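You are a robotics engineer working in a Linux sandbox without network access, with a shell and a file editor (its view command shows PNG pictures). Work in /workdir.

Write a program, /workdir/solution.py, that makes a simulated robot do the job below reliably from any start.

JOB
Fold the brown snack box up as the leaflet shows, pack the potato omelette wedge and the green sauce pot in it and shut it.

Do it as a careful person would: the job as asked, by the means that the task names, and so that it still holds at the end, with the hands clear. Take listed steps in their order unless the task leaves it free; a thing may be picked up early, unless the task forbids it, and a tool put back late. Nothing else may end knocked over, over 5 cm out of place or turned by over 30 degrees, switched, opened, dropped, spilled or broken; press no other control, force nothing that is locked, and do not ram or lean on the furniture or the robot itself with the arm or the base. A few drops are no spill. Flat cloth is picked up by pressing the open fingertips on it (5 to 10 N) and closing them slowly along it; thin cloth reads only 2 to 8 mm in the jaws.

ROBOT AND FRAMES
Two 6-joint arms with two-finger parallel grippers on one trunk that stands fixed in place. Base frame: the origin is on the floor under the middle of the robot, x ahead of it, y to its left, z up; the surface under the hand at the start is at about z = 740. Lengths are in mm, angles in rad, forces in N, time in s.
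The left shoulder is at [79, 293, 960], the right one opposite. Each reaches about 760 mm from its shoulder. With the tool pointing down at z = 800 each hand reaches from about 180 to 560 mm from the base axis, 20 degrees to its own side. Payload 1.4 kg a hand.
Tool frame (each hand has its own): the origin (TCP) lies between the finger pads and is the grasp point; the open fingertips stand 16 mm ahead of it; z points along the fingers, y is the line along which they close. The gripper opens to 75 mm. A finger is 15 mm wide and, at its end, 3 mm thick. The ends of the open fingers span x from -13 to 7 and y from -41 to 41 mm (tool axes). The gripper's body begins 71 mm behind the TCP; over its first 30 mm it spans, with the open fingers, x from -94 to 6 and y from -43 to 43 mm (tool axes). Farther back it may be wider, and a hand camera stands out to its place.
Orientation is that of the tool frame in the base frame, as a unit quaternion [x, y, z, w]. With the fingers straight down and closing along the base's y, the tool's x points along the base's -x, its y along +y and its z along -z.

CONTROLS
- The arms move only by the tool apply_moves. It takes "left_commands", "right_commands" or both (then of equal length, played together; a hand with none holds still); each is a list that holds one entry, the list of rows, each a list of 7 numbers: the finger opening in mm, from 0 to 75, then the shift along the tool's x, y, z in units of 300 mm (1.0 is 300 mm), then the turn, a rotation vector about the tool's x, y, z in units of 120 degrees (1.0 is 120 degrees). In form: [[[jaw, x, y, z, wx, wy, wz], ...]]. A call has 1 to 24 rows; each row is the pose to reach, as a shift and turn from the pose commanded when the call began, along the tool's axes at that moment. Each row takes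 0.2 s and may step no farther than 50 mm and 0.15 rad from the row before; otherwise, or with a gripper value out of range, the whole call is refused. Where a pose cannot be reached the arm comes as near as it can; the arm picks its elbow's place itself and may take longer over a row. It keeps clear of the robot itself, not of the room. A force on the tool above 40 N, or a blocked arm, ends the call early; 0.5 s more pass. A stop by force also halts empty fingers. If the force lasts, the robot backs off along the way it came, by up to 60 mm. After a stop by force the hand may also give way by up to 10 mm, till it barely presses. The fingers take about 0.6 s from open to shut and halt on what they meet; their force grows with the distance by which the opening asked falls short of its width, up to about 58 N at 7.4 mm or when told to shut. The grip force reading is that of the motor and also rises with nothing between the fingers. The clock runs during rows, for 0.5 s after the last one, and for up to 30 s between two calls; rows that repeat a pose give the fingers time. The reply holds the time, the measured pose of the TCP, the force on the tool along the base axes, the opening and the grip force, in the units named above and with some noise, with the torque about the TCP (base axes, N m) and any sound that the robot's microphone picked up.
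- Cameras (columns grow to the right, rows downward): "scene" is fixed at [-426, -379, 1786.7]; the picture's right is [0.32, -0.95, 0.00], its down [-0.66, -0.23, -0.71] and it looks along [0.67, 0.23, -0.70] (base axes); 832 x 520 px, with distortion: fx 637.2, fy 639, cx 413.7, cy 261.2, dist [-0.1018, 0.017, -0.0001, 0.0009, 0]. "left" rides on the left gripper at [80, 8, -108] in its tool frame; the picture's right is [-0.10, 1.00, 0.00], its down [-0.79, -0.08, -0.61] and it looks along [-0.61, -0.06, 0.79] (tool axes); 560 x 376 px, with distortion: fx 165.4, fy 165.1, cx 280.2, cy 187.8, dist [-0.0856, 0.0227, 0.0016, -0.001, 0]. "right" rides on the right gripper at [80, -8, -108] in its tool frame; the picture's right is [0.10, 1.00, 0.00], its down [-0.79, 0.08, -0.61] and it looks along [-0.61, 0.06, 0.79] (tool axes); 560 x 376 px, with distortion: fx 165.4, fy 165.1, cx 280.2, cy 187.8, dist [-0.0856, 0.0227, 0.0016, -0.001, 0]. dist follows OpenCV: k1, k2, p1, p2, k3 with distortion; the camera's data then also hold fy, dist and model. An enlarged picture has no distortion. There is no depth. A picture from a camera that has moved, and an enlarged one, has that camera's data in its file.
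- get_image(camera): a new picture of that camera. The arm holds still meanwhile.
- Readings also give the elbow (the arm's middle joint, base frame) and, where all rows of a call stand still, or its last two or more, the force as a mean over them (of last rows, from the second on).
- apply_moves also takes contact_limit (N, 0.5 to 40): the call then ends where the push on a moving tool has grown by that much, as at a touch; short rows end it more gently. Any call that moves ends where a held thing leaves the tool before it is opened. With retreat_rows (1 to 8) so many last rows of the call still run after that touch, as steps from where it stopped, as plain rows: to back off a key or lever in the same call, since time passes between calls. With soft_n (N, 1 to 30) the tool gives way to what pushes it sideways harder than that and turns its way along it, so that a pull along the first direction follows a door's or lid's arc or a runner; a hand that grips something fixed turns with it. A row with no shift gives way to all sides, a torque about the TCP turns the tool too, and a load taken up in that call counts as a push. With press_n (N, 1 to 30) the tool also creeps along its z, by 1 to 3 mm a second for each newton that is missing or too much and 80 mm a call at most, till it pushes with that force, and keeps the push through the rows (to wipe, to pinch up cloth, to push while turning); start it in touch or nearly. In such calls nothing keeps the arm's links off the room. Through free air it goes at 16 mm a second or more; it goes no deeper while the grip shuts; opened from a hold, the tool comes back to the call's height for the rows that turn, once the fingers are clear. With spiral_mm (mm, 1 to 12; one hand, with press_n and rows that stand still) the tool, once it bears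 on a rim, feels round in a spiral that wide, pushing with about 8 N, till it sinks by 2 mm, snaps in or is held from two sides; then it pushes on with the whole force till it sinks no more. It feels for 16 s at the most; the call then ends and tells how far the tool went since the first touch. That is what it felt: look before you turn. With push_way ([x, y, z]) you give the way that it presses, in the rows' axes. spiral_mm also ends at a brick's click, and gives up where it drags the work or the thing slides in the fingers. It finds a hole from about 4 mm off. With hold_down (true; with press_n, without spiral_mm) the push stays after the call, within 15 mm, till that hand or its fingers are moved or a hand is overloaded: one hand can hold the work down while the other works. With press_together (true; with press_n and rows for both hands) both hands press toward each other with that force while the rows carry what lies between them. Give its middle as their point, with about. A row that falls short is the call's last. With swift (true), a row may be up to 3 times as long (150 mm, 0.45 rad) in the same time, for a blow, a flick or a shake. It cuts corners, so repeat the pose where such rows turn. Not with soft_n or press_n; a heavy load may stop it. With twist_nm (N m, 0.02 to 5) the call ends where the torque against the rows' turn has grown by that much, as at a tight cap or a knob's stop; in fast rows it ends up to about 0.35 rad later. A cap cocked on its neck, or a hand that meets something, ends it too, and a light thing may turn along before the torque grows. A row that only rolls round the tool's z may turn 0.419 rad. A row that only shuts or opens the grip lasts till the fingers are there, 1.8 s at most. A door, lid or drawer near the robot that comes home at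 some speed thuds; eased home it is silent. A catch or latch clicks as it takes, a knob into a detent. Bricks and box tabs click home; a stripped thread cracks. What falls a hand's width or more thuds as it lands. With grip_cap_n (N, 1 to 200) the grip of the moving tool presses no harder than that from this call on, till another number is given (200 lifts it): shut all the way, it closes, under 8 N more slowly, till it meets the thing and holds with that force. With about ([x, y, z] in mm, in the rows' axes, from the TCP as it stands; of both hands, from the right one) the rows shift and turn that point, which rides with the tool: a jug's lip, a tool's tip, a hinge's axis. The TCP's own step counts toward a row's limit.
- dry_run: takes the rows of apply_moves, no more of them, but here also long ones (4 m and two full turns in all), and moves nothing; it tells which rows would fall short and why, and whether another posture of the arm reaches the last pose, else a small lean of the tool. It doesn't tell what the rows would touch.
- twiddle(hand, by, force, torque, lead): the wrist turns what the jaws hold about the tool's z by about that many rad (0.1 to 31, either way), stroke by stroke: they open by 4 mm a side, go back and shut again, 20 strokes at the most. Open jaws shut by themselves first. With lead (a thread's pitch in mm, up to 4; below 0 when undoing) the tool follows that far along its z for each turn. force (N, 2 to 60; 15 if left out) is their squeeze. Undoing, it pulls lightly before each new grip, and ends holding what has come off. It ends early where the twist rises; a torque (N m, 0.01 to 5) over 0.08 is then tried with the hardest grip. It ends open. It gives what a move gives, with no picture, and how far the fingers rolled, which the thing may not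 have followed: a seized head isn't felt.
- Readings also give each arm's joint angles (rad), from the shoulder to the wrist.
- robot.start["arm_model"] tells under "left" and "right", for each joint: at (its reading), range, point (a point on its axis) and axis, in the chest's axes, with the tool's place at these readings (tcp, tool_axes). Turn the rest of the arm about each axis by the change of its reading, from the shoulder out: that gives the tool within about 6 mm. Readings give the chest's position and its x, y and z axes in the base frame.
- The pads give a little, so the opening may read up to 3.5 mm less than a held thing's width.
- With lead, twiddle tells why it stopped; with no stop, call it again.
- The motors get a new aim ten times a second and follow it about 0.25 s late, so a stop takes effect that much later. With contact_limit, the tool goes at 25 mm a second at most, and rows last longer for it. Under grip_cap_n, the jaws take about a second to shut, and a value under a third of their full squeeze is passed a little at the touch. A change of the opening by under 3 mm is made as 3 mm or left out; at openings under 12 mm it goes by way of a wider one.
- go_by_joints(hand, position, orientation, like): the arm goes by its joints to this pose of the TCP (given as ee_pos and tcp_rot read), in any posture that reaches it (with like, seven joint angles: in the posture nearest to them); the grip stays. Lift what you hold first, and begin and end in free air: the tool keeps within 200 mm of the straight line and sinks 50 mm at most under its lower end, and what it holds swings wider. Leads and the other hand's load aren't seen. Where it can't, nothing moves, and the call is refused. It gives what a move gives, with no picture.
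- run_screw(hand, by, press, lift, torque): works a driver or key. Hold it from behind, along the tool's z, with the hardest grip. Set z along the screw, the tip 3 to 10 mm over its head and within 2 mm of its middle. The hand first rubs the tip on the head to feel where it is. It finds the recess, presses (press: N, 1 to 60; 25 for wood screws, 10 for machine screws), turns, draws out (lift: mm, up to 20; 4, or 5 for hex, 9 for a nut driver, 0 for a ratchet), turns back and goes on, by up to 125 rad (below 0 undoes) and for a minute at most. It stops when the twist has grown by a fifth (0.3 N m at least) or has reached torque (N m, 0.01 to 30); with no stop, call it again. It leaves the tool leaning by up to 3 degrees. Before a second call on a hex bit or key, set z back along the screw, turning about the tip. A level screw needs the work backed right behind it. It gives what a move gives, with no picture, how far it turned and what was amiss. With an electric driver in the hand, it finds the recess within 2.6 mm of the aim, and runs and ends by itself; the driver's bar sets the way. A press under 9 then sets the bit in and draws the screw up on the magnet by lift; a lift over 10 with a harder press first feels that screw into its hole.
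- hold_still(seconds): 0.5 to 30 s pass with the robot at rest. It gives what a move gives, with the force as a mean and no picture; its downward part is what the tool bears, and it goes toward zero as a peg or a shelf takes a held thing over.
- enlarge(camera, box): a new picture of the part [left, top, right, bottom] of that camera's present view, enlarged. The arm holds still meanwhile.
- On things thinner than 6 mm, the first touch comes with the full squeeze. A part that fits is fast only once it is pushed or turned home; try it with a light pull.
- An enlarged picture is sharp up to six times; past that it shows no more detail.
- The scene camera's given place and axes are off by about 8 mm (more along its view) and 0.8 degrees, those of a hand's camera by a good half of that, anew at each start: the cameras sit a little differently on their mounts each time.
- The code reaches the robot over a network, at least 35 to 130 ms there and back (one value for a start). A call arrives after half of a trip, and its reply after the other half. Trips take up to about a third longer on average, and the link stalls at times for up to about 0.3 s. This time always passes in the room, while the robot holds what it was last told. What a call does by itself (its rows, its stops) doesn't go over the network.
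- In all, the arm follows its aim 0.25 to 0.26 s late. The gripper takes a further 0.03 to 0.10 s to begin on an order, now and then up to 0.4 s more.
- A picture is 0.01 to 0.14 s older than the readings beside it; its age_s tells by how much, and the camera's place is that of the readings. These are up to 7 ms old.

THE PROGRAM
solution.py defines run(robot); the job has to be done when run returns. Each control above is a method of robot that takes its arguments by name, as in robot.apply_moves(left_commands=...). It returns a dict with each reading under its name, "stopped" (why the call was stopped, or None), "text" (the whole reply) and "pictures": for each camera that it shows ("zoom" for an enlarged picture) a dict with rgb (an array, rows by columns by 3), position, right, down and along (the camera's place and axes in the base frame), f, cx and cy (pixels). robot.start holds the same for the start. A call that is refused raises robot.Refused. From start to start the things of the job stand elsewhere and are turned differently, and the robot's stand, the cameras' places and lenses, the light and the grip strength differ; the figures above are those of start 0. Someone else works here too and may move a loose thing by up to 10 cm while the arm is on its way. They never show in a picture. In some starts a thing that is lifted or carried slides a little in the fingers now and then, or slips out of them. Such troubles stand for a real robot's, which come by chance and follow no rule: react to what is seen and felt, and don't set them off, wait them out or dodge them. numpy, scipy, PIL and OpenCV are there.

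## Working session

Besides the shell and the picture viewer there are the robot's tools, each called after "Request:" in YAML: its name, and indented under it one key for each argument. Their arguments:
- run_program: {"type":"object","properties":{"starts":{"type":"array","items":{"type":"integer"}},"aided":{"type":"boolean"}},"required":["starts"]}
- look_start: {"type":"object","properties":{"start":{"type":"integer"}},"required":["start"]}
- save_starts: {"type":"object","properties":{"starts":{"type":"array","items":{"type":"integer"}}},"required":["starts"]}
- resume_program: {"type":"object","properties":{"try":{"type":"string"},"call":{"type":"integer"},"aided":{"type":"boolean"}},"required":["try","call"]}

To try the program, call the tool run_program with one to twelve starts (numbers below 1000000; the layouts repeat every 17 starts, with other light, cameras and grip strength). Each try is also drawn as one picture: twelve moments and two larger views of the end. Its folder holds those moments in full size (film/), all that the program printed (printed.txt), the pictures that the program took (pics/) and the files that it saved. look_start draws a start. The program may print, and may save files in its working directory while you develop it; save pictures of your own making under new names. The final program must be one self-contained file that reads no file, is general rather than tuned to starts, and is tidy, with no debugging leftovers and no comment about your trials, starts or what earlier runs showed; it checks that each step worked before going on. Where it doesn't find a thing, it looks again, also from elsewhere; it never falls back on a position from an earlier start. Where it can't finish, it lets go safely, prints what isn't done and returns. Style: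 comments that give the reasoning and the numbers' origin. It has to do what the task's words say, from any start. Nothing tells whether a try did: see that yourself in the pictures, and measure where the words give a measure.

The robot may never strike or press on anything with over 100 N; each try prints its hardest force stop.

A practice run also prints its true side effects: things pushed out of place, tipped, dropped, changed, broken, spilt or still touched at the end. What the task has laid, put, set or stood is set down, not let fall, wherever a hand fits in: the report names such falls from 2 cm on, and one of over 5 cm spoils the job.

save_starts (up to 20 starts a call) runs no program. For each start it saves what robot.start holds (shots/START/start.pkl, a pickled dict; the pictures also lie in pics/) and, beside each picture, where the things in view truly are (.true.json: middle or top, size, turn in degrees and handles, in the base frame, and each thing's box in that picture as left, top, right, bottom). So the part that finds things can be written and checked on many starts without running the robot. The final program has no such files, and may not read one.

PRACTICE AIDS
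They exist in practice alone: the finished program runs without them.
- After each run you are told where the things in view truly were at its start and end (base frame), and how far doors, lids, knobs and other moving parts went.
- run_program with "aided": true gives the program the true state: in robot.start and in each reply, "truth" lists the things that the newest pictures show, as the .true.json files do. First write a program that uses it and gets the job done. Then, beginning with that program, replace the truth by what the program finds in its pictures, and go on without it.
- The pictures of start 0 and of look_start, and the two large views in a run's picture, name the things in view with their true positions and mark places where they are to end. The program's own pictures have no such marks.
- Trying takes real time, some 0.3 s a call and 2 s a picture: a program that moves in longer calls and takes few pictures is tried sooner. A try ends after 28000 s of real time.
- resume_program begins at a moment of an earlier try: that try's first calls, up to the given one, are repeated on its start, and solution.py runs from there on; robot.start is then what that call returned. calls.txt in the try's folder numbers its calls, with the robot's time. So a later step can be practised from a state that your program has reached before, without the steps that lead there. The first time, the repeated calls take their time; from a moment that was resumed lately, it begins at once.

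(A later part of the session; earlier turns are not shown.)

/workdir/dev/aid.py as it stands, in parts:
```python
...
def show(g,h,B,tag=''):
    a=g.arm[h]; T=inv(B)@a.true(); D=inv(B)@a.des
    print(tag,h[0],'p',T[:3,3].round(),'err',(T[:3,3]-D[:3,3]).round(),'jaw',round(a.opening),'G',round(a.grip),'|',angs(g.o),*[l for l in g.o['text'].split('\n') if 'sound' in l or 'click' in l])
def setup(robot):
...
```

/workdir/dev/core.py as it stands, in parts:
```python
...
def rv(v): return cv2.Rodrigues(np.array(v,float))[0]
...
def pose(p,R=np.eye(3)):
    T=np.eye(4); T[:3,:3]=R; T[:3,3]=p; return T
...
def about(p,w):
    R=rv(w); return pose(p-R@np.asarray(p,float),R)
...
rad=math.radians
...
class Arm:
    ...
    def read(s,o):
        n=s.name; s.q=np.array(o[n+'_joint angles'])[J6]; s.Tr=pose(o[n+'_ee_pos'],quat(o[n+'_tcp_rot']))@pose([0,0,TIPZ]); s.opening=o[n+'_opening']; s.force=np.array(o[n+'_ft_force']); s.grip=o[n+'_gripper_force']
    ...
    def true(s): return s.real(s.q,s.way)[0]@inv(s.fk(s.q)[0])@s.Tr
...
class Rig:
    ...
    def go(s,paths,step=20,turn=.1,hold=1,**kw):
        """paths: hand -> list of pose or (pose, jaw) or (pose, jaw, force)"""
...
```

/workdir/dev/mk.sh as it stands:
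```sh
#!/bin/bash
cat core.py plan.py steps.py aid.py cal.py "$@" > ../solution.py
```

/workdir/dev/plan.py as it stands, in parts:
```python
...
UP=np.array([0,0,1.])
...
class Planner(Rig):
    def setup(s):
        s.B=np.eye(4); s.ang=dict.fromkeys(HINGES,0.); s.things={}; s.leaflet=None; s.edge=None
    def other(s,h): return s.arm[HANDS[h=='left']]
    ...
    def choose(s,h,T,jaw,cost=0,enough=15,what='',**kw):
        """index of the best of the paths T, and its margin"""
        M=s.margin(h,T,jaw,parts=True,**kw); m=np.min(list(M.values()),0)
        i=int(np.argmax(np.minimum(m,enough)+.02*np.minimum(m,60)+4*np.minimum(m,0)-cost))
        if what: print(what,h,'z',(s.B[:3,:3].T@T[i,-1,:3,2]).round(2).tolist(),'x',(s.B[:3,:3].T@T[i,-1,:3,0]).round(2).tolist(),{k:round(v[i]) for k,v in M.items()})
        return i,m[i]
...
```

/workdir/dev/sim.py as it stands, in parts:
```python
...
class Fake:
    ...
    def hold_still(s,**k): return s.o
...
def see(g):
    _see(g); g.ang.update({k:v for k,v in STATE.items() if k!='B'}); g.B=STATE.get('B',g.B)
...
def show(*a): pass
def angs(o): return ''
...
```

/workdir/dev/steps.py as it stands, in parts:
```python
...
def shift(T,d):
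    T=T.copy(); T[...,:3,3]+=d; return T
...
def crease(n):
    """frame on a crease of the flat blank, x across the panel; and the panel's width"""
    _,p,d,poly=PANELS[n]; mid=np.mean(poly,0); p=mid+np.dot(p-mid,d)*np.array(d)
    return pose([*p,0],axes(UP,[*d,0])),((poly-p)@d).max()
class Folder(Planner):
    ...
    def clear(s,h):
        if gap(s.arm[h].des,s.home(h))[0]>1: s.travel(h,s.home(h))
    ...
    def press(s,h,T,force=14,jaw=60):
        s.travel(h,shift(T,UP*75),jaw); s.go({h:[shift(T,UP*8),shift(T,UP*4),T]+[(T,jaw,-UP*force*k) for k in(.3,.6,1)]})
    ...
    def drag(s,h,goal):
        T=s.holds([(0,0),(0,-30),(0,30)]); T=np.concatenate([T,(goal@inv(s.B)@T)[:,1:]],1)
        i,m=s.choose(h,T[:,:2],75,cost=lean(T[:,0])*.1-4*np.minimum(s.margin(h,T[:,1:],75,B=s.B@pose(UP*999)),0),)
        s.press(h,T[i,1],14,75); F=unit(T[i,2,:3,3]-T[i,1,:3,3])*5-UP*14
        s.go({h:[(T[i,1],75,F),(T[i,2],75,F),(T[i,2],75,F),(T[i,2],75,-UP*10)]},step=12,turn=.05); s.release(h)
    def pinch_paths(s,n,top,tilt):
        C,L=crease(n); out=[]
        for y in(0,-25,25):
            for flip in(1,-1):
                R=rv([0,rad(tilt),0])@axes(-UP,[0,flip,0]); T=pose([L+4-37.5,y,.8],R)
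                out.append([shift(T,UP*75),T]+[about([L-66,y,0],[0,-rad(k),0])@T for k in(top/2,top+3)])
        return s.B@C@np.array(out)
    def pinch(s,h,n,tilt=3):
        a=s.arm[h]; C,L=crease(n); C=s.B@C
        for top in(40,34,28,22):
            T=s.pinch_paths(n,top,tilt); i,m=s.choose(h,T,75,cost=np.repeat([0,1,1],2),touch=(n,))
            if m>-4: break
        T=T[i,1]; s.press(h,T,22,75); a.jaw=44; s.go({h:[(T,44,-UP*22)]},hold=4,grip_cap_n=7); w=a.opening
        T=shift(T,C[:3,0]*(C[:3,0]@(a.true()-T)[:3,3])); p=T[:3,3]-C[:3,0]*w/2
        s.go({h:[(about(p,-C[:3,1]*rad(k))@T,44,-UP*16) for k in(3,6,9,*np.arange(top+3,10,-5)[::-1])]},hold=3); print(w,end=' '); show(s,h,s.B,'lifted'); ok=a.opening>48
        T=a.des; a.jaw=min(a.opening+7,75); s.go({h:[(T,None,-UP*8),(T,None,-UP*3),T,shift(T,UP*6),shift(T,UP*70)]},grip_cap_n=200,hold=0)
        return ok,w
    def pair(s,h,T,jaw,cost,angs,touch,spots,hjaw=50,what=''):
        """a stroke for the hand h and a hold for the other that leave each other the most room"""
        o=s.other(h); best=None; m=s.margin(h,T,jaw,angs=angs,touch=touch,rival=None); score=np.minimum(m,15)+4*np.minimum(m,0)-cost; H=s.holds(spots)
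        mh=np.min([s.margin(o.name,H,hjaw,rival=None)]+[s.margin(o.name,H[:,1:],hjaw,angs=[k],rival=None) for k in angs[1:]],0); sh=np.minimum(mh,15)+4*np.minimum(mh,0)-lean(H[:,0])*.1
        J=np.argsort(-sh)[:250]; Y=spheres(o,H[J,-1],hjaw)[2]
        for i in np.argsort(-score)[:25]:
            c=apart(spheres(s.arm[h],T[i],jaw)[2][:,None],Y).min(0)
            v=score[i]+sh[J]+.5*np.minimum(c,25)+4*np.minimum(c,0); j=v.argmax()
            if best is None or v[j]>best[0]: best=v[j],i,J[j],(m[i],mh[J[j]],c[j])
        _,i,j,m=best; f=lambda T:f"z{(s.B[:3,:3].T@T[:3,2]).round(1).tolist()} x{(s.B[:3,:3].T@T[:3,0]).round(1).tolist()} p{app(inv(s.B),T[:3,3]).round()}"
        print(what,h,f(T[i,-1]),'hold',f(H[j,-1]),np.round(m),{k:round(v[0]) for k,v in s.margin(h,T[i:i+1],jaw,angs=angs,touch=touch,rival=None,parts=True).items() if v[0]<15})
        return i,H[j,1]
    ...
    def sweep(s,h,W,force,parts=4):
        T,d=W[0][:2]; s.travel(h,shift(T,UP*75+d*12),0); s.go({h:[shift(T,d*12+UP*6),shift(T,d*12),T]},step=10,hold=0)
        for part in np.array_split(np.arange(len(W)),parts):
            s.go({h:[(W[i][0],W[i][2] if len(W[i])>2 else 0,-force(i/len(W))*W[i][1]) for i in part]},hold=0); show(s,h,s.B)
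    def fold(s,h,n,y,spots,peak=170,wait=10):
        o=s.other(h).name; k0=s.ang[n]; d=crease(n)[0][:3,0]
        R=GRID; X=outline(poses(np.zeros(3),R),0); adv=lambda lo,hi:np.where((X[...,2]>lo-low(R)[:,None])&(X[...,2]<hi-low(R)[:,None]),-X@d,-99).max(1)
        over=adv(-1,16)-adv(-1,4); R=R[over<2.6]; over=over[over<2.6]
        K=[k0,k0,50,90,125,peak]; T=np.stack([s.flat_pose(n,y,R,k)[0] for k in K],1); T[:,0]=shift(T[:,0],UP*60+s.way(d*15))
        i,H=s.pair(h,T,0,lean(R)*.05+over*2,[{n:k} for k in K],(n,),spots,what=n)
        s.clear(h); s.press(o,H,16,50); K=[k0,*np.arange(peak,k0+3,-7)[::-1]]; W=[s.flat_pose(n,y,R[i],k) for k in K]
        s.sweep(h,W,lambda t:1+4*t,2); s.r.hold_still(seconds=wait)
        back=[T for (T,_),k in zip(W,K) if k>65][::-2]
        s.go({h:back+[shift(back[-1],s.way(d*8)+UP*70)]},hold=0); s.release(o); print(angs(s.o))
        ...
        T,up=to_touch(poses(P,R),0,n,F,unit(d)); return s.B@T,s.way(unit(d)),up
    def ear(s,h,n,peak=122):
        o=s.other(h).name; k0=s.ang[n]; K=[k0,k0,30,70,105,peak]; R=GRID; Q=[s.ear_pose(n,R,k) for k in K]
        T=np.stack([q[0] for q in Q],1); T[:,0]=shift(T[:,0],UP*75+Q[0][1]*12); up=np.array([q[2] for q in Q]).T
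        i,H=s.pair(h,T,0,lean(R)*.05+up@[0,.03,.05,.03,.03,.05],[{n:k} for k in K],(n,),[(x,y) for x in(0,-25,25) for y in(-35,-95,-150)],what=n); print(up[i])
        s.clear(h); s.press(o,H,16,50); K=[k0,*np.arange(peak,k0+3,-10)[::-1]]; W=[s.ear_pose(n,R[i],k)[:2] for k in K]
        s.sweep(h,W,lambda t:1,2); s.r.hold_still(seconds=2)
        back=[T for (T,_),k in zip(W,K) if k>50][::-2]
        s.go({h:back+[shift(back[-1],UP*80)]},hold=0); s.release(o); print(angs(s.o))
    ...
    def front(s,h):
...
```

```bash
cd /workdir/dev; python - <<'E'
s=open('steps.py').read()
a=s.index("    def pinch(s,h,n,tilt=3):"); b=s.index("    def pair(")
s=s[:a]+'''    def pinch(s,h,n,tilt=2.3):
        a=s.arm[h]; C,L=crease(n); C=s.B@C
        for top in(40,34,28,22):
            T=s.pinch_paths(n,top,tilt); i,m=s.choose(h,T,75,cost=np.repeat([0,1,1],2),touch=(n,))
            if m>-4: break
        T=T[i,1]; s.press(h,T,17,75); a.jaw=44; s.go({h:[(T,44,-UP*17)]},hold=4,grip_cap_n=7); w=a.opening
        T=shift(T,C[:3,0]*(C[:3,0]@(a.true()-T)[:3,3])); p=T[:3,3]-C[:3,0]*w/2
        s.go({h:[(about(p,-C[:3,1]*rad(k))@T,44,-UP*np.interp(k,[8,25],[17,12])) for k in(*range(1,9),10,12,*np.arange(top+3,13,-3)[::-1])]},hold=3); print(w,end=' '); show(s,h,s.B,'lifted'); ok=a.opening>48
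        T=a.des; a.jaw=min(a.opening+7,75); s.go({h:[(T,None,-UP*8),(T,None,-UP*3),T,shift(T,UP*6),shift(T,UP*50)]},grip_cap_n=200,hold=0)
        return ok,w
'''+s[b:]
s=s.replace("T=pose([L+4-37.5,y,.8],R)","T=pose([L+3.5-37.5,y,.8],R)")
open('steps.py','w').write(s)
E
cat > e14.py <<'E'
def run(robot):
    g=setup(robot); g.clear('left')
    g.drag('right',pose([388,-70,740],rv([0,0,rad(-25)]))); see(g); print(angs(g.o))
    for n in('wall+','wall-','inner','flap'):
        h='right' if n!='inner' else 'left'; g.clear(g.other(h).name); tilt=2.3
        for k in range(5):
            ok,w=g.pinch(h,n,tilt); see(g); print(angs(g.o))
            if ok: break
            tilt+=.7*(w>69)-.7*(w<59)
    for n,y in(('wall+',-15),('wall-',15)):
        g.fold('right',n,y,[(x,y) for x in(0,-25,25) for y in(95,-100,-150)]); see(g)
    for n in('ear+','ear-'):
        g.clear('right'); g.ear('left',n); see(g)
    g.front('left')
E
./mk.sh e14.py; python sim.py 16 2>&1 | tail -22 | cut -c1-250
```

```text
44.0 
44.0 
44.0 
44.0 
wall+ right z[-0.3, 0.5, -0.8] x[-0.5, -0.8, -0.3] p[ 36. -15.  13.] hold z[0.0, 0.0, -1.0] x[0.3, 1.0, 0.0] p[-25.  95.   2.] [17. 16. 28.] {}

wall- right z[0.0, 0.2, -1.0] x[-0.0, -1.0, -0.2] p[-36. -15.  11.] hold z[-0.0, -0.5, -0.9] x[-0.0, -0.9, 0.5] p[25. 95.  4.] [4. 9. 1.] {'trunk': 4}

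ear+ left z[0.4, -0.6, -0.7] x[-0.9, -0.5, -0.0] p[44. 38. 13.] hold z[0.0, 0.0, -1.0] x[0.3, -1.0, 0.0] p[  25. -150.    2.] [18. 24. 92.] {}
[44. 44. 30.  0.  0.  0.]

ear- left z[0.2, -0.4, -0.9] x[-0.5, -0.8, 0.2] p[-41.  43.  13.] hold z[0.0, 0.0, -1.0] x[-0.5, -0.9, 0.0] p[  25. -150.    2.] [ 16.  24. 107.] {}
[12. 12.  0.  0.  0.  0.]

front left z[0.3, 0.0, -0.9] x[-0.9, -0.0, -0.3] p[-0. 42. 35.] hold z[0.0, 0.6, -0.8] x[-0.0, -0.8, -0.6] p[ 25. -45.   5.] [ 8. 15.  5.] {'table': 15, 'wedge': 8}
[]

calls 86 cpu 8
```

Request:
run_program:
  starts: [16]
  aided: true

```text
start 16: the program ran to its end; ended at 452 s after 138 calls; force stops 0; side effects: none; picture: runs/028_start16/film.png
truly, at the start (base frame, mm): brown snack box middle [454.0, -51.0, 741.0], turned 165.0 degrees; potato omelette wedge middle [543.0, 170.0, 752.0], turned -49.0 degrees; brown snack box inside top [454.0, -53.0, 742.0], turned 165.0 degrees; green sauce pot middle [644.0, 100.0, 752.0], turned -161.0 degrees; brown snack box lid flap middle [383.0, -310.0, 741.0], turned to 0.0 degrees (shut 90.0, open 0.0); leaflet middle [599.0, -357.0, 873.0], turned -139.0 degrees; brown snack box lid middle [406.0, -228.0, 741.0], turned to -0.0 degrees (shut 90.0, open 0.0); brown snack box back wall middle [429.0, -141.0, 741.0], turned to -0.0 degrees (shut 90.0, open 0.0)
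truly, at the end (base frame, mm): brown snack box middle [408.0, -67.0, 741.0], turned 157.0 degrees; potato omelette wedge middle [543.0, 170.0, 752.0], turned -49.0 degrees; brown snack box inside top [407.0, -68.0, 742.0], turned 157.0 degrees; green sauce pot middle [644.0, 100.0, 752.0], turned -161.0 degrees; brown snack box inner wall middle [434.0, -5.0, 810.0], turned to 90.4 degrees (shut 90.0, open 0.0); brown snack box wall top middle [445.0, 20.0, 797.0], turned to 9.7 degrees (shut 90.0, open 0.0); brown snack box back wall middle [371.0, -152.0, 741.0], turned to 0.0 degrees (shut 90.0, open 0.0); brown snack box front wall middle [438.0, 5.0, 768.0], turned to 59.2 degrees (shut 90.0, open 0.0); brown snack box left side wall middle [486.0, -101.0, 772.0], turned to 81.3 degrees (shut 90.0, open 0.0); brown snack box right side wall middle [328.0, -33.0, 772.0], turned to 79.8 degrees (shut 90.0, open 0.0); brown snack box right ear middle [357.0, 51.0, 770.0], turned to -12.0 degrees (shut 90.0, open 0.0); brown snack box left ear middle [530.0, -24.0, 770.0], turned to -19.1 degrees (shut 90.0, open 0.0); brown snack box lid middle [336.0, -235.0, 741.0], turned to -0.0 degrees (shut 90.0, open 0.0); brown snack box lid flap middle [302.0, -312.0, 749.0], turned to 16.9 degrees (shut 90.0, open 0.0); leaflet middle [599.0, -357.0, 873.0], turned -139.0 degrees
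truly, parts that move: brown snack box lid flap turns from 90 (shut) to 0 (open) degrees: 0 at the start, 0 to 42.8 on the way, 16.9 at the end; brown snack box lid turns from 90 (shut) to 0 (open) degrees: -0 at the start, -0.1 to 0.9 on the way, -0 at the end; brown snack box back wall turns from 90 (shut) to 0 (open) degrees: -0 at the start, -1.4 to 1.1 on the way, 0 at the end; brown snack box right ear turns from 90 (shut) to 0 (open) degrees: -0 at the start, -74.6 to 10.6 on the way, -12 at the end; brown snack box inner wall turns from 90 (shut) to 0 (open) degrees: -0 at the start, -0.3 to 156.3 on the way, 90.4 at the end; brown snack box wall top turns from 90 (shut) to 0 (open) degrees: -0 at the start, -0.3 to 23.6 on the way, 9.7 at the end; brown snack box front wall turns from 90 (shut) to 0 (open) degrees: -0 at the start, -3.4 to 107.1 on the way, 59.2 at the end; brown snack box right side wall turns from 90 (shut) to 0 (open) degrees: -0 at the start, -0 to 165.6 on the way, 79.8 at the end
-0.9, 0.4] p[-40.  43.   8.] hold z[0.0, 0.0, -1.0] x[-0.5, 0.9, 0.0] p[   0. -150.    2.] [15. 24. 29.] {'box': 15}
[16. 16.  0.  0.  0.  0.]
 l p [-72.  98.   9.] err [-10.  -0.   0.] jaw 0 G 46 | back=1 ear+=-9 ear-=11 flap=17 front=-3 inner=12 top=1 wall+=100 wall-=113 box 393 -64 742 161 t1
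 l p [-71.  48.   3.] err [-31.   6.  -6.] jaw 0 G 46 | ear+=-9 ear-=6 flap=17 front=-1 inner=12 top=1 wall+=100 wall-=113 box 401 -67 742 158 t0
ear+=-9 ear-=-3 flap=17 front=-1 inner=12 top=1 wall+=100 wall-=99 box 406 -67 741 157 t0
front left z[0.2, -0.0, -1.0] x[-1.0, 0.0, -0.2] p[ 0. 42. 34.] hold z[0.0, 0.6, -0.8] x[-0.0, -0.8, -0.6] p[  0. -45.   5.] [ 1. 20.  4.] {'wedge': 1}
under l p [ -1. 182.   2.] err [-1.  1. -2.] jaw 0 G 46 | ear+=-9 ear-=-3 flap=17 inner=12 top=1 wall+=100 wall-=99 box 407 -67 741 157 t0
 l p [ -3. 168.  30.] err [-3. -3. -1.] jaw 0 G 46 | ear+=-9 ear-=-5 flap=17 front=6 inner=23 top=7 wall+=100 wall-=99 box 407 -67 741 157 t0
 l p [ -2. 152.  62.] err [-2. -3. -2.] jaw 27 G 0 | ear+=-15 ear-=-13 flap=17 front=29 inner=25 top=8 wall+=99 wall-=96 box 407 -67 741 157 t0
 l p [ -1. 124.  80.] err [-1. -2. -0.] jaw 45 G 0 | ear+=-20 ear-=-16 flap=17 front=50 inner=27 top=10 wall+=96 wall-=92 box 407 -67 741 157 t0
 l p [-1. 84. 87.] err [-1. -3. -3.] jaw 45 G 0 | ear+=-30 ear-=-18 flap=17 front=73 inner=28 top=10 wall+=96 wall-=87 box 407 -67 741 157 t0
 l p [-2. 49. 86.] err [-2. -1. -1.] jaw 46 G 0 | ear+=-28 ear-=-18 flap=17 front=96 inner=26 top=9 wall+=84 wall-=80 box 407 -67 741 157 t0
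 l p [-2. 37. 79.] err [-2. -3.  2.] jaw 46 G 0 | ear+=-22 ear-=-18 flap=17 front=106 inner=31 top=12 wall+=81 wall-=80 box 407 -67 741 157 t0
 l p [-1. 33. 71.] err [-1. -5.  4.] jaw 46 G 0 | ear+=-22 ear-=-18 flap=17 front=107 inner=42 top=18 wall+=81 wall-=80 box 407 -67 741 157 t0
 l p [-1. 34. 53.] err [-1. -8.  3.] jaw 46 G 0 | ear+=-22 ear-=-18 flap=17 front=107 inner=72 top=19 wall+=81 wall-=80 box 407 -67 741 157 t0
 l p [-0. 38. 35.] err [-0. -5.  1.] jaw 46 G 1 | ear+=-22 ear-=-18 flap=17 front=107 inner=102 top=18 wall+=81 wall-=80 box 407 -67 741 157 t0
closing l p [ 1. 55. 30.] err [ 1. -2.  2.] jaw 10 G 1 | ear+=-22 ear-=-18 flap=17 front=97 inner=156 top=13 wall+=80 wall-=79 box 407 -67 741 157 t0
shut l p [ 1. 61. 29.] err [1. 1. 1.] jaw 3 G 26 | ear+=-22 ear-=-18 flap=17 front=90 inner=156 top=24 wall+=81 wall-=80 box 407 -67 741 157 t0
[]
ear+=-19 ear-=-12 flap=17 front=59 inner=90 top=10 wall+=81 wall-=80 box 408 -67 741 157 t0
```

```bash
cd /workdir; head -32 runs/028_start16/printed.txt | cut -c1-220; cat runs/028_start16/calls.txt | awk '{print $1,$2,$3,$4}' | paste -sd' ' | cut -c1-300
```

```text
 box 403 -69 741 160 t0
66.1 lifted r p [ 94. -26.  11.] err [ -6.  -1. -12.] jaw 43 G 0 | wall+=8 box 400 -67 741 160 t0
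wall+=8 box 400 -67 741 160 t0
70.0 lifted r p [ 93. -28.  12.] err [ -6.  -3. -13.] jaw 44 G 0 | wall+=11 box 395 -65 741 160 t0
wall+=11 box 393 -63 741 160 t0
64.0 lifted r p [102. -25.  17.] err [-1. -0. -6.] jaw 57 G 6 | wall+=51 box 393 -62 741 160 t0
wall+=22 box 392 -61 741 160 t0
52.8 lifted r p [-107.   -3.   18.] err [ 2. -3. -1.] jaw 52 G 10 | wall+=22 wall-=42 box 390 -60 741 160 t0
wall+=22 wall-=13 box 390 -60 741 160 t0
72.8 lifted l p [-25. 137.  13.] err [ -0.  -8. -13.] jaw 45 G 0 | wall+=22 wall-=13 box 390 -60 741 160 t0
wall+=22 wall-=13 box 390 -60 741 160 t0
70.3 lifted l p [-25. 142.  13.] err [ -0.  -6. -12.] jaw 44 G 0 | wall+=22 wall-=13 box 391 -60 741 160 t0
wall+=22 wall-=13 box 391 -61 741 160 t0
69.3 lifted l p [-25. 142.  12.] err [  0.  -6. -12.] jaw 44 G 0 | wall+=22 wall-=13 box 391 -60 741 160 t0
wall+=22 wall-=13 box 391 -60 741 160 t0
58.1 lifted l p [-27. 152.  18.] err [-2. -2. -3.] jaw 56 G 9 | inner=35 top=5 wall+=22 wall-=13 box 392 -61 741 160 t0
inner=12 wall+=22 wall-=13 box 392 -61 741 160 t0
67.2 lifted r p [  -1. -250.   13.] err [ -1.   6. -11.] jaw 46 G 0 | inner=12 wall+=22 wall-=13 box 392 -63 741 160 t0
inner=12 wall+=22 wall-=13 box 392 -63 741 160 t0
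65.5 lifted r p [  -1. -251.   13.] err [ -1.   6. -10.] jaw 43 G 0 | flap=2 inner=12 wall+=22 wall-=13 box 393 -63 741 160 t0
flap=2 inner=12 wall+=22 wall-=13 box 393 -63 741 160 t0
64.8 lifted r p [  -2. -251.   13.] err [ -2.   6. -10.] jaw 43 G 0 | flap=4 inner=12 wall+=22 wall-=13 box 393 -65 741 160 t0
flap=4 inner=12 wall+=22 wall-=13 box 393 -65 741 160 t0
65.8 lifted r p [  -1. -250.   13.] err [ -1.   6. -11.] jaw 43 G 0 | flap=8 inner=12 wall+=22 wall-=13 box 393 -66 741 160 t0
flap=8 inner=12 wall+=22 wall-=13 box 393 -66 741 161 t0
57.7 lifted r p [  -3. -258.   16.] err [-3.  2. -5.] jaw 51 G 6 | flap=43 inner=12 wall+=22 wall-=13 box 394 -64 741 161 t0
flap=17 inner=12 wall+=22 wall-=13 box 394 -64 741 161 t0
wall+ right z[0.0, 0.4, -0.9] x[-1.0, 0.0, 0.0] p[ 36. -15.  11.] hold z[0.0, 0.0, -1.0] x[0.5, 0.9, 0.0] p[-25.  95.   2.] [31. 18. 28.] {}
 r p [ 73. -19.  42.] err [-13.  -4.  -5.] jaw 0 G 40 | flap=17 inner=12 wall+=109 wall-=13 box 394 -64 741 161 t0
 r p [ 34. -21.  18.] err [-1. -6.  7.] jaw 0 G 40 | ear+=-28 flap=17 inner=12 wall+=159 wall-=13 box 394 -64 741 161 t0
ear+=-46 flap=17 inner=12 wall+=100 wall-=13 box 394 -63 741 161 t0
wall- right z[0.0, 0.2, -1.0] x[-0.0, -1.0, -0.2] p[-36. -15.  11.] hold z[-0.0, -0.5, -0.9] x[-0.0, -0.9, 0.5] p[25. 95.  4.] [ 2. 13.  1.] {'trunk': 2}
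1 0.8 s go_by_joints 2 3.4 s apply_moves 3 4.3 s go_by_joints 4 7.7 s apply_moves 5 11.1 s apply_moves 6 13.6 s apply_moves 7 16.6 s apply_moves 8 18.3 s apply_moves 9 23.1 s apply_moves 10 25.7 s apply_moves 11 32.0 s apply_moves 12 37.2 s apply_moves 13 39.1 s apply_moves 14 42.7 s apply_moves 15 
```

View /workdir/runs/028_start16/film.png

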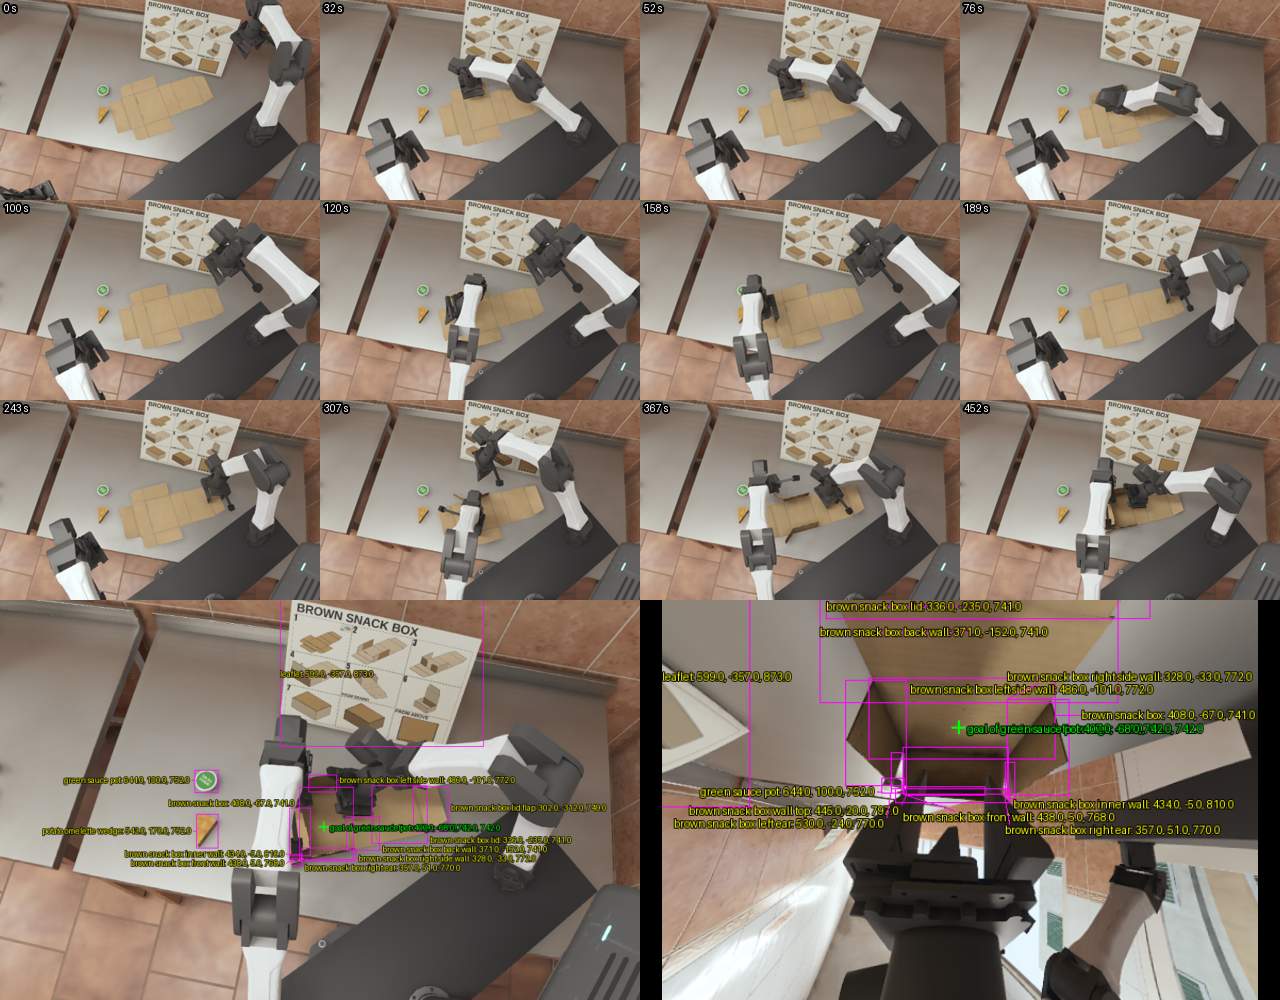

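```bash
cd /workdir; sed -n 66,100p runs/028_start16/calls.txt | cut -c1-80; sed -n 32,45p runs/028_start16/printed.txt | cut -c1-220
```

```text
66 234.0 s apply_moves
67 236.5 s apply_moves
68 242.9 s apply_moves
69 248.1 s apply_moves
70 250.0 s apply_moves
71 252.0 s apply_moves
72 254.6 s apply_moves
73 260.9 s apply_moves
74 266.1 s apply_moves
75 268.1 s apply_moves
76 272.3 s apply_moves
77 275.9 s apply_moves
78 279.4 s apply_moves
79 282.0 s apply_moves
80 285.4 s apply_moves
81 287.9 s apply_moves
82 290.7 s apply_moves
83 293.4 s apply_moves
84 304.0 s hold_still
85 306.9 s apply_moves
86 308.9 s apply_moves
87 313.5 s apply_moves
88 317.6 s apply_moves
89 321.3 s apply_moves
90 323.9 s apply_moves
91 326.9 s apply_moves
92 329.5 s apply_moves
93 332.5 s apply_moves
94 335.2 s apply_moves
95 345.8 s hold_still
96 348.8 s apply_moves
97 350.7 s apply_moves
98 353.5 s apply_moves
99 359.0 s apply_moves
100 361.0 s apply_moves
wall- right z[0.0, 0.2, -1.0] x[-0.0, -1.0, -0.2] p[-36. -15.  11.] hold z[-0.0, -0.5, -0.9] x[-0.0, -0.9, 0.5] p[25. 95.  4.] [ 2. 13.  1.] {'trunk': 2}
 r p [-76. -15.  53.] err [7. 0. 5.] jaw 0 G 40 | ear+=-46 flap=17 inner=12 wall+=100 wall-=96 box 394 -64 741 161 t0
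 r p [-34. -15.  20.] err [1. 0. 9.] jaw 0 G 40 | ear+=-46 ear-=-22 flap=17 inner=12 wall+=100 wall-=155 box 394 -64 741 161 t0
ear+=-46 ear-=-41 flap=17 inner=12 wall+=100 wall-=99 box 394 -64 741 161 t0
ear+ left z[0.4, -0.2, -0.9] x[-0.0, -1.0, 0.2] p[39. 43.  8.] hold z[0.0, 0.0, -1.0] x[-1.0, -0.3, 0.0] p[   0. -150.    2.] [22. 24. 33.] {}
[26. 26. 54.  0.  0.  0.]
 l p [ 75. 107.   9.] err [2. 0. 1.] jaw 0 G 46 | ear+=6 ear-=-41 flap=17 front=-3 inner=12 lid=1 wall+=126 wall-=99 box 394 -64 743 161 t1
 l p [56. 39. 23.] err [16. -4. 15.] jaw 0 G 45 | ear+=-7 ear-=-41 flap=17 inner=12 wall+=143 wall-=99 box 394 -64 741 161 t0
back=-1 ear+=-9 ear-=-41 flap=17 inner=12 lid=1 wall+=100 wall-=98 box 393 -64 741 161 t0
ear- left z[-0.0, -0.4, -0.9] x[-0.0, -0.9, 0.4] p[-40.  43.   8.] hold z[0.0, 0.0, -1.0] x[-0.5, 0.9, 0.0] p[   0. -150.    2.] [15. 24. 29.] {'box': 15}
[16. 16.  0.  0.  0.  0.]
 l p [-72.  98.   9.] err [-10.  -0.   0.] jaw 0 G 46 | back=1 ear+=-9 ear-=11 flap=17 front=-3 inner=12 top=1 wall+=100 wall-=113 box 393 -64 742 161 t1
 l p [-71.  48.   3.] err [-31.   6.  -6.] jaw 0 G 46 | ear+=-9 ear-=6 flap=17 front=-1 inner=12 top=1 wall+=100 wall-=113 box 401 -67 742 158 t0
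ear+=-9 ear-=-3 flap=17 front=-1 inner=12 top=1 wall+=100 wall-=99 box 406 -67 741 157 t0
```

```bash
cd /workdir/dev; python - <<'E'
s=open('aid.py').read()
s=s.replace("print(tag,h[0],","print(f\"t{g.o.get('time',0):.0f}\",tag,h[0],")
open('aid.py','w').write(s)
s=open('steps.py').read()
s=s.replace("def fold(s,h,n,y,spots,peak=170,wait=10)","def fold(s,h,n,y,spots,peak=150,wait=5)").replace("s.sweep(h,W,lambda t:1+4*t,2)","s.sweep(h,W,lambda t:1+2*t,2)")
s=s.replace("def ear(s,h,n,peak=122)","def ear(s,h,n,peak=128)").replace("s.r.hold_still(seconds=2)","s.r.hold_still(seconds=8)")
open('steps.py','w').write(s)
E
cat > e16.py <<'E'
START=16
def run(robot):
    g=setup(robot)
    for n,y in(('wall+',-15),('wall-',15)):
        g.fold('right',n,y,[(x,y) for x in(0,-25,25) for y in(95,-100,-150)]); see(g)
    for n in('ear+','ear-'):
        g.clear('right'); g.ear('left',n); see(g)
    g.front('left')
E
./mk.sh e16.py; python sim.py 16 2>&1 | tail -3 | cut -c1-250
```

```text
[]

calls 58 cpu 9
```

Request:
resume_program:
  try: "028_start16"
  call: 75
  aided: true

```text
start 16: the program ran to its end; ended at 449 s after 65 calls; force stops 1, the hardest at 40 N; side effects: none; picture: runs/029_start16/film.png
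truly, at the start (base frame, mm): brown snack box middle [454.0, -51.0, 741.0], turned 165.0 degrees; potato omelette wedge middle [543.0, 170.0, 752.0], turned -49.0 degrees; brown snack box inside top [454.0, -53.0, 742.0], turned 165.0 degrees; green sauce pot middle [644.0, 100.0, 752.0], turned -161.0 degrees; brown snack box lid flap middle [383.0, -310.0, 741.0], turned to 0.0 degrees (shut 90.0, open 0.0); leaflet middle [599.0, -357.0, 873.0], turned -139.0 degrees; brown snack box lid middle [406.0, -228.0, 741.0], turned to -0.0 degrees (shut 90.0, open 0.0); brown snack box back wall middle [429.0, -141.0, 741.0], turned to -0.0 degrees (shut 90.0, open 0.0)
truly, at the end (base frame, mm): brown snack box middle [394.0, -63.0, 741.0], turned 161.0 degrees; potato omelette wedge middle [543.0, 170.0, 752.0], turned -49.0 degrees; brown snack box inside top [394.0, -64.0, 742.0], turned 161.0 degrees; green sauce pot middle [644.0, 100.0, 752.0], turned -161.0 degrees; brown snack box right ear middle [360.0, 18.0, 776.0], turned to 79.1 degrees (shut 90.0, open 0.0); brown snack box front wall middle [424.0, 26.0, 741.0], turned to 0.0 degrees (shut 90.0, open 0.0); brown snack box left ear middle [500.0, -5.0, 772.0], turned to 0.8 degrees (shut 90.0, open 0.0); brown snack box left side wall middle [472.0, -89.0, 772.0], turned to 88.1 degrees (shut 90.0, open 0.0); brown snack box right side wall middle [312.0, -35.0, 772.0], turned to 79.7 degrees (shut 90.0, open 0.0); brown snack box wall top middle [435.0, 57.0, 741.0], turned to 11.0 degrees (shut 90.0, open 0.0); brown snack box inner wall middle [444.0, 84.0, 758.0], turned to 21.2 degrees (shut 90.0, open 0.0); brown snack box back wall middle [364.0, -151.0, 741.0], turned to 0.1 degrees (shut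 90.0, open 0.0); brown snack box lid middle [335.0, -236.0, 741.0], turned to -0.2 degrees (shut 90.0, open 0.0); brown snack box lid flap middle [308.0, -315.0, 749.0], turned to 16.9 degrees (shut 90.0, open 0.0); leaflet middle [599.0, -357.0, 873.0], turned -139.0 degrees
truly, parts that move: brown snack box lid flap turns from 90 (shut) to 0 (open) degrees: 0 at the start, 0 to 42.8 on the way, 16.9 at the end; brown snack box lid turns from 90 (shut) to 0 (open) degrees: -0 at the start, -0.2 to 0.7 on the way, -0.2 at the end; brown snack box back wall turns from 90 (shut) to 0 (open) degrees: -0 at the start, -0.9 to 8.3 on the way, 0.1 at the end; brown snack box right ear turns from 90 (shut) to 0 (open) degrees: -0 at the start, -9.8 to 134.8 on the way, 79.1 at the end; brown snack box inner wall turns from 90 (shut) to 0 (open) degrees: -0 at the start, -0.3 to 38.8 on the way, 21.2 at the end; brown snack box wall top turns from 90 (shut) to 0 (open) degrees: -0 at the start, -0.3 to 19.5 on the way, 11 at the end; brown snack box front wall turns from 90 (shut) to 0 (open) degrees: -0 at the start, -4.9 to 1.6 on the way, 0 at the end; brown snack box right side wall turns from 90 (shut) to 0 (open) degrees: -0 at the start, -0 to 145.9 on the way, 79.7 at the end
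x[-0.7, -0.7, 0.0] p[  25. -150.    2.] [ 15.  17. 116.] {}
[12. 12.  0.  0.  0.  0.]
t399  l p [-47.  86.  15.] err [ 1. -1.  0.] jaw 0 G 46 | ear+=1 ear-=58 flap=17 inner=12 wall+=88 wall-=87 box 393 -63 741 161 t0
t401  l p [-49.  37.  12.] err [-5. -2. -2.] jaw 0 G 47 | ear+=1 ear-=134 flap=17 inner=12 wall+=88 wall-=80 box 393 -63 741 161 t0
ear+=1 ear-=80 flap=17 inner=12 wall+=88 wall-=80 box 393 -63 741 161 t0
front left z[0.3, -0.0, -0.9] x[-0.9, 0.0, -0.3] p[ 0. 42. 35.] hold z[0.0, 0.6, -0.8] x[-0.0, -0.8, -0.6] p[ 25. -45.   5.] [ 9. 15.  5.] {'table': 15, 'wedge': 9}
t428 under l p [ -3. 181.   2.] err [-3. -0. -2.] jaw 0 G 46 | ear+=1 ear-=80 flap=17 inner=12 wall+=88 wall-=80 box 393 -63 741 161 t0
t430  l p [ -2. 167.  32.] err [-2. -4.  1.] jaw 0 G 46 | ear+=1 ear-=79 flap=17 front=2 inner=29 top=10 wall+=88 wall-=80 box 393 -63 741 161 t0
t431  l p [ -2. 154.  63.] err [-2. -0. -1.] jaw 27 G 0 | back=8 ear+=1 ear-=79 flap=17 front=2 inner=39 top=20 wall+=88 wall-=80 box 393 -64 750 161 t8
STOP stopped in row 3 (right hand): the force on the tool passed its limit at 40 N (the readings are from after the stop); the commanded pose is now the measured one []
t433  l p [ -0. 135.  79.] err [0. 0. 0.] jaw 45 G 0 | ear+=1 ear-=79 flap=17 inner=21 top=11 wall+=88 wall-=80 box 394 -63 741 161 t0
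t434  l p [-7. 84. 84.] err [-7. -4. -6.] jaw 45 G 0 | ear+=1 ear-=79 flap=17 inner=21 top=11 wall+=88 wall-=80 box 394 -63 741 161 t0
t435  l p [-5. 48. 80.] err [-5. -2. -8.] jaw 45 G 0 | ear+=1 ear-=79 flap=17 inner=21 top=11 wall+=88 wall-=80 box 394 -63 741 161 t0
t437  l p [-6. 42. 70.] err [-6.  1. -8.] jaw 45 G 0 | ear+=1 ear-=79 flap=17 inner=21 top=11 wall+=88 wall-=80 box 394 -63 741 161 t0
t438  l p [-6. 41. 59.] err [-6.  3. -9.] jaw 45 G 0 | ear+=1 ear-=79 flap=17 inner=21 top=11 wall+=88 wall-=80 box 394 -63 741 161 t0
t439  l p [-7. 46. 43.] err [-7.  4. -8.] jaw 45 G 0 | ear+=1 ear-=79 flap=17 inner=21 top=11 wall+=88 wall-=80 box 394 -63 741 161 t0
t440  l p [-7. 47. 26.] err [-7.  4. -9.] jaw 45 G 0 | ear+=1 ear-=79 flap=17 inner=21 top=11 wall+=88 wall-=80 box 394 -63 741 161 t0
t442 closing l p [-3. 59. 22.] err [-3.  2. -7.] jaw 12 G 0 | ear+=1 ear-=79 flap=17 inner=21 top=11 wall+=88 wall-=80 box 394 -63 741 161 t0
t444 shut l p [-3. 62. 22.] err [-3.  2. -7.] jaw 0 G 27 | ear+=1 ear-=79 flap=17 inner=21 top=11 wall+=88 wall-=80 box 394 -63 741 161 t0
[]
ear+=1 ear-=79 flap=17 inner=21 top=11 wall+=88 wall-=80 box 394 -63 741 161 t0
```

```bash
cd /workdir; head -16 runs/029_start16/printed.txt | cut -c1-220; cat runs/029_start16/calls.txt | sed -n 76,140p | awk '{printf "%s:%s ", $1,$2}'
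```

```text
wall+ right z[0.0, 0.4, -0.9] x[-1.0, 0.0, 0.0] p[ 43. -15.  28.] hold z[0.0, 0.0, -1.0] x[0.7, 0.7, 0.0] p[-25.  95.   2.] [34. 20. 35.] {}
t293  r p [ 85. -16.  46.] err [-6. -1. -1.] jaw 0 G 40 | flap=17 inner=12 wall+=93 wall-=13 box 394 -64 741 161 t0
t296  r p [ 39. -19.  27.] err [-4. -4. -1.] jaw 0 G 40 | ear+=-12 flap=17 inner=12 wall+=149 wall-=13 box 394 -64 741 161 t0
ear+=-9 flap=17 inner=12 wall+=88 wall-=13 box 394 -64 741 161 t0
wall- right z[0.0, 0.2, -1.0] x[-0.0, -1.0, -0.2] p[-42. -15.  27.] hold z[-0.0, -0.5, -0.9] x[-0.0, -0.9, 0.5] p[25. 95.  4.] [ 3. 13.  3.] {'trunk': 3}
t330  r p [-99. -17.  51.] err [-2. -2.  3.] jaw 0 G 40 | ear+=-9 flap=17 inner=12 wall+=88 wall-=74 box 394 -64 741 161 t0
t332  r p [-41. -16.  28.] err [ 1. -1.  1.] jaw 0 G 40 | ear+=-9 ear-=-7 flap=17 inner=12 wall+=88 wall-=145 box 394 -64 741 161 t0
ear+=-9 ear-=-1 flap=17 inner=12 wall+=88 wall-=85 box 394 -64 741 161 t0
ear+ left z[0.4, -0.2, -0.9] x[-0.0, -1.0, 0.2] p[44. 38. 13.] hold z[0.0, 0.0, -1.0] x[-0.7, 0.7, 0.0] p[ -25. -150.    2.] [23. 24. 41.] {}
[60. 60. 44.  0.  0.  0.]
t364  l p [63. 92. 21.] err [12.  1.  8.] jaw 0 G 46 | back=2 ear+=7 ear-=-1 flap=17 front=-5 inner=12 wall+=132 wall-=85 box 394 -64 743 161 t2
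t366  l p [56. 34. 26.] err [12. -4. 13.] jaw 0 G 46 | ear+=-2 ear-=-1 flap=17 inner=12 wall+=139 wall-=85 box 394 -64 741 161 t0
back=-1 ear+=1 ear-=-1 flap=17 inner=12 lid=1 wall+=88 wall-=85 box 393 -63 742 161 t0
ear- left z[0.2, -0.4, -0.9] x[-0.5, -0.8, 0.2] p[-44.  39.  15.] hold z[0.0, 0.0, -1.0] x[-0.7, -0.7, 0.0] p[  25. -150.    2.] [ 15.  17. 116.] {}
[12. 12.  0.  0.  0.  0.]
t399  l p [-47.  86.  15.] err [ 1. -1.  0.] jaw 0 G 46 | ear+=1 ear-=58 flap=17 inner=12 wall+=88 wall-=87 box 393 -63 741 161 t0
76:268.1 77:270.8 78:273.4 79:274.2 80:278.1 81:282.1 82:284.7 83:288.1 84:290.6 85:293.2 86:295.6 87:301.2 88:304.0 89:306.0 90:310.8 91:315.0 92:319.0 93:321.5 94:324.6 95:327.2 96:329.9 97:332.5 98:338.1 99:340.8 100:342.8 101:345.6 102:350.8 103:353.6 104:356.2 105:359.8 106:362.3 107:364.5 108:366.5 109:375.0 110:377.2 111:378.9 112:381.7 113:387.1 114:389.3 115:391.9 116:394.5 117:397.1 118:399.0 119:401.0 120:409.5 121:411.7 122:413.4 123:417.3 124:420.3 125:422.9 126:425.9 127:428.5 128:429.6 129:431.3 130:432.6 131:433.9 132:435.3 133:437.1 134:438.2 135:439.2 136:440.1 137:442.1 138:444.1 139:446.4 140:448.6 
```

```bash
cd /workdir/dev; cat lay.py; python lay.py
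```

```text
from core import *
import json,vis
ims=[]
for s in range(17):
    st=pickle.load(open(f'../shots/{s}/start.pkl','rb')); T={}
    for c in('scene','left','right'):
        for t in json.load(open(f'../shots/{s}/pics/000_{c}.true.json'))['things']: T[t['name']]=t
    v=vis.View(st['pictures']['scene']); xs=np.arange(950,-50,-2.5); ys=np.arange(450,-750,-2.5)
    X=np.stack([*np.meshgrid(ys,xs)[::-1],np.full((len(xs),len(ys)),740)],-1); uv=v.pix(vis.app(inv(v.T),X)); im=v.read(uv,v.rgb)[...,::-1].copy(); im[~v.inside(uv)]=0
    P=lambda p:(int((450-p[1])/2.5),int((950-p[0])/2.5))
    b=T['brown snack box']; B=pose([*b['centre'][:2],740],rv([0,0,rad(b['yaw']-180)]))
    for n,(_,_,_,poly) in vis.PANELS.items(): cv2.polylines(im,[np.array([P(app(B,[*p,0])) for p in poly])],1,(0,0,255))
    for n,c in(('potato omelette wedge',(0,255,255)),('green sauce pot',(0,255,0)),('leaflet',(255,0,255))):
        if n in T:
            t=T[n]; L=pose(t['centre'],rv([0,0,rad(t['yaw'])])); cv2.polylines(im,[np.array([P(app(L,[a*t['size'][0]/2,b*t['size'][1]/2,0])) for a,b in((1,1),(1,-1),(-1,-1),(-1,1))])],1,c,2)
    for y in(300,-300): cv2.circle(im,P((60,y)),int(495/2.5),(255,128,0)); cv2.circle(im,P((60,y)),4,(255,128,0),-1)
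    cv2.putText(im,f"{s} yaw{b['yaw']-180:.0f}",(5,20),0,.6,(255,255,255),2); ims.append(im)
ims.append(im*0); cv2.imwrite('../pics/m.png',np.vstack([np.hstack(ims[i:i+5]+[im*0]*(5-len(ims[i:i+5]))) for i in range(0,18,5)]))
```

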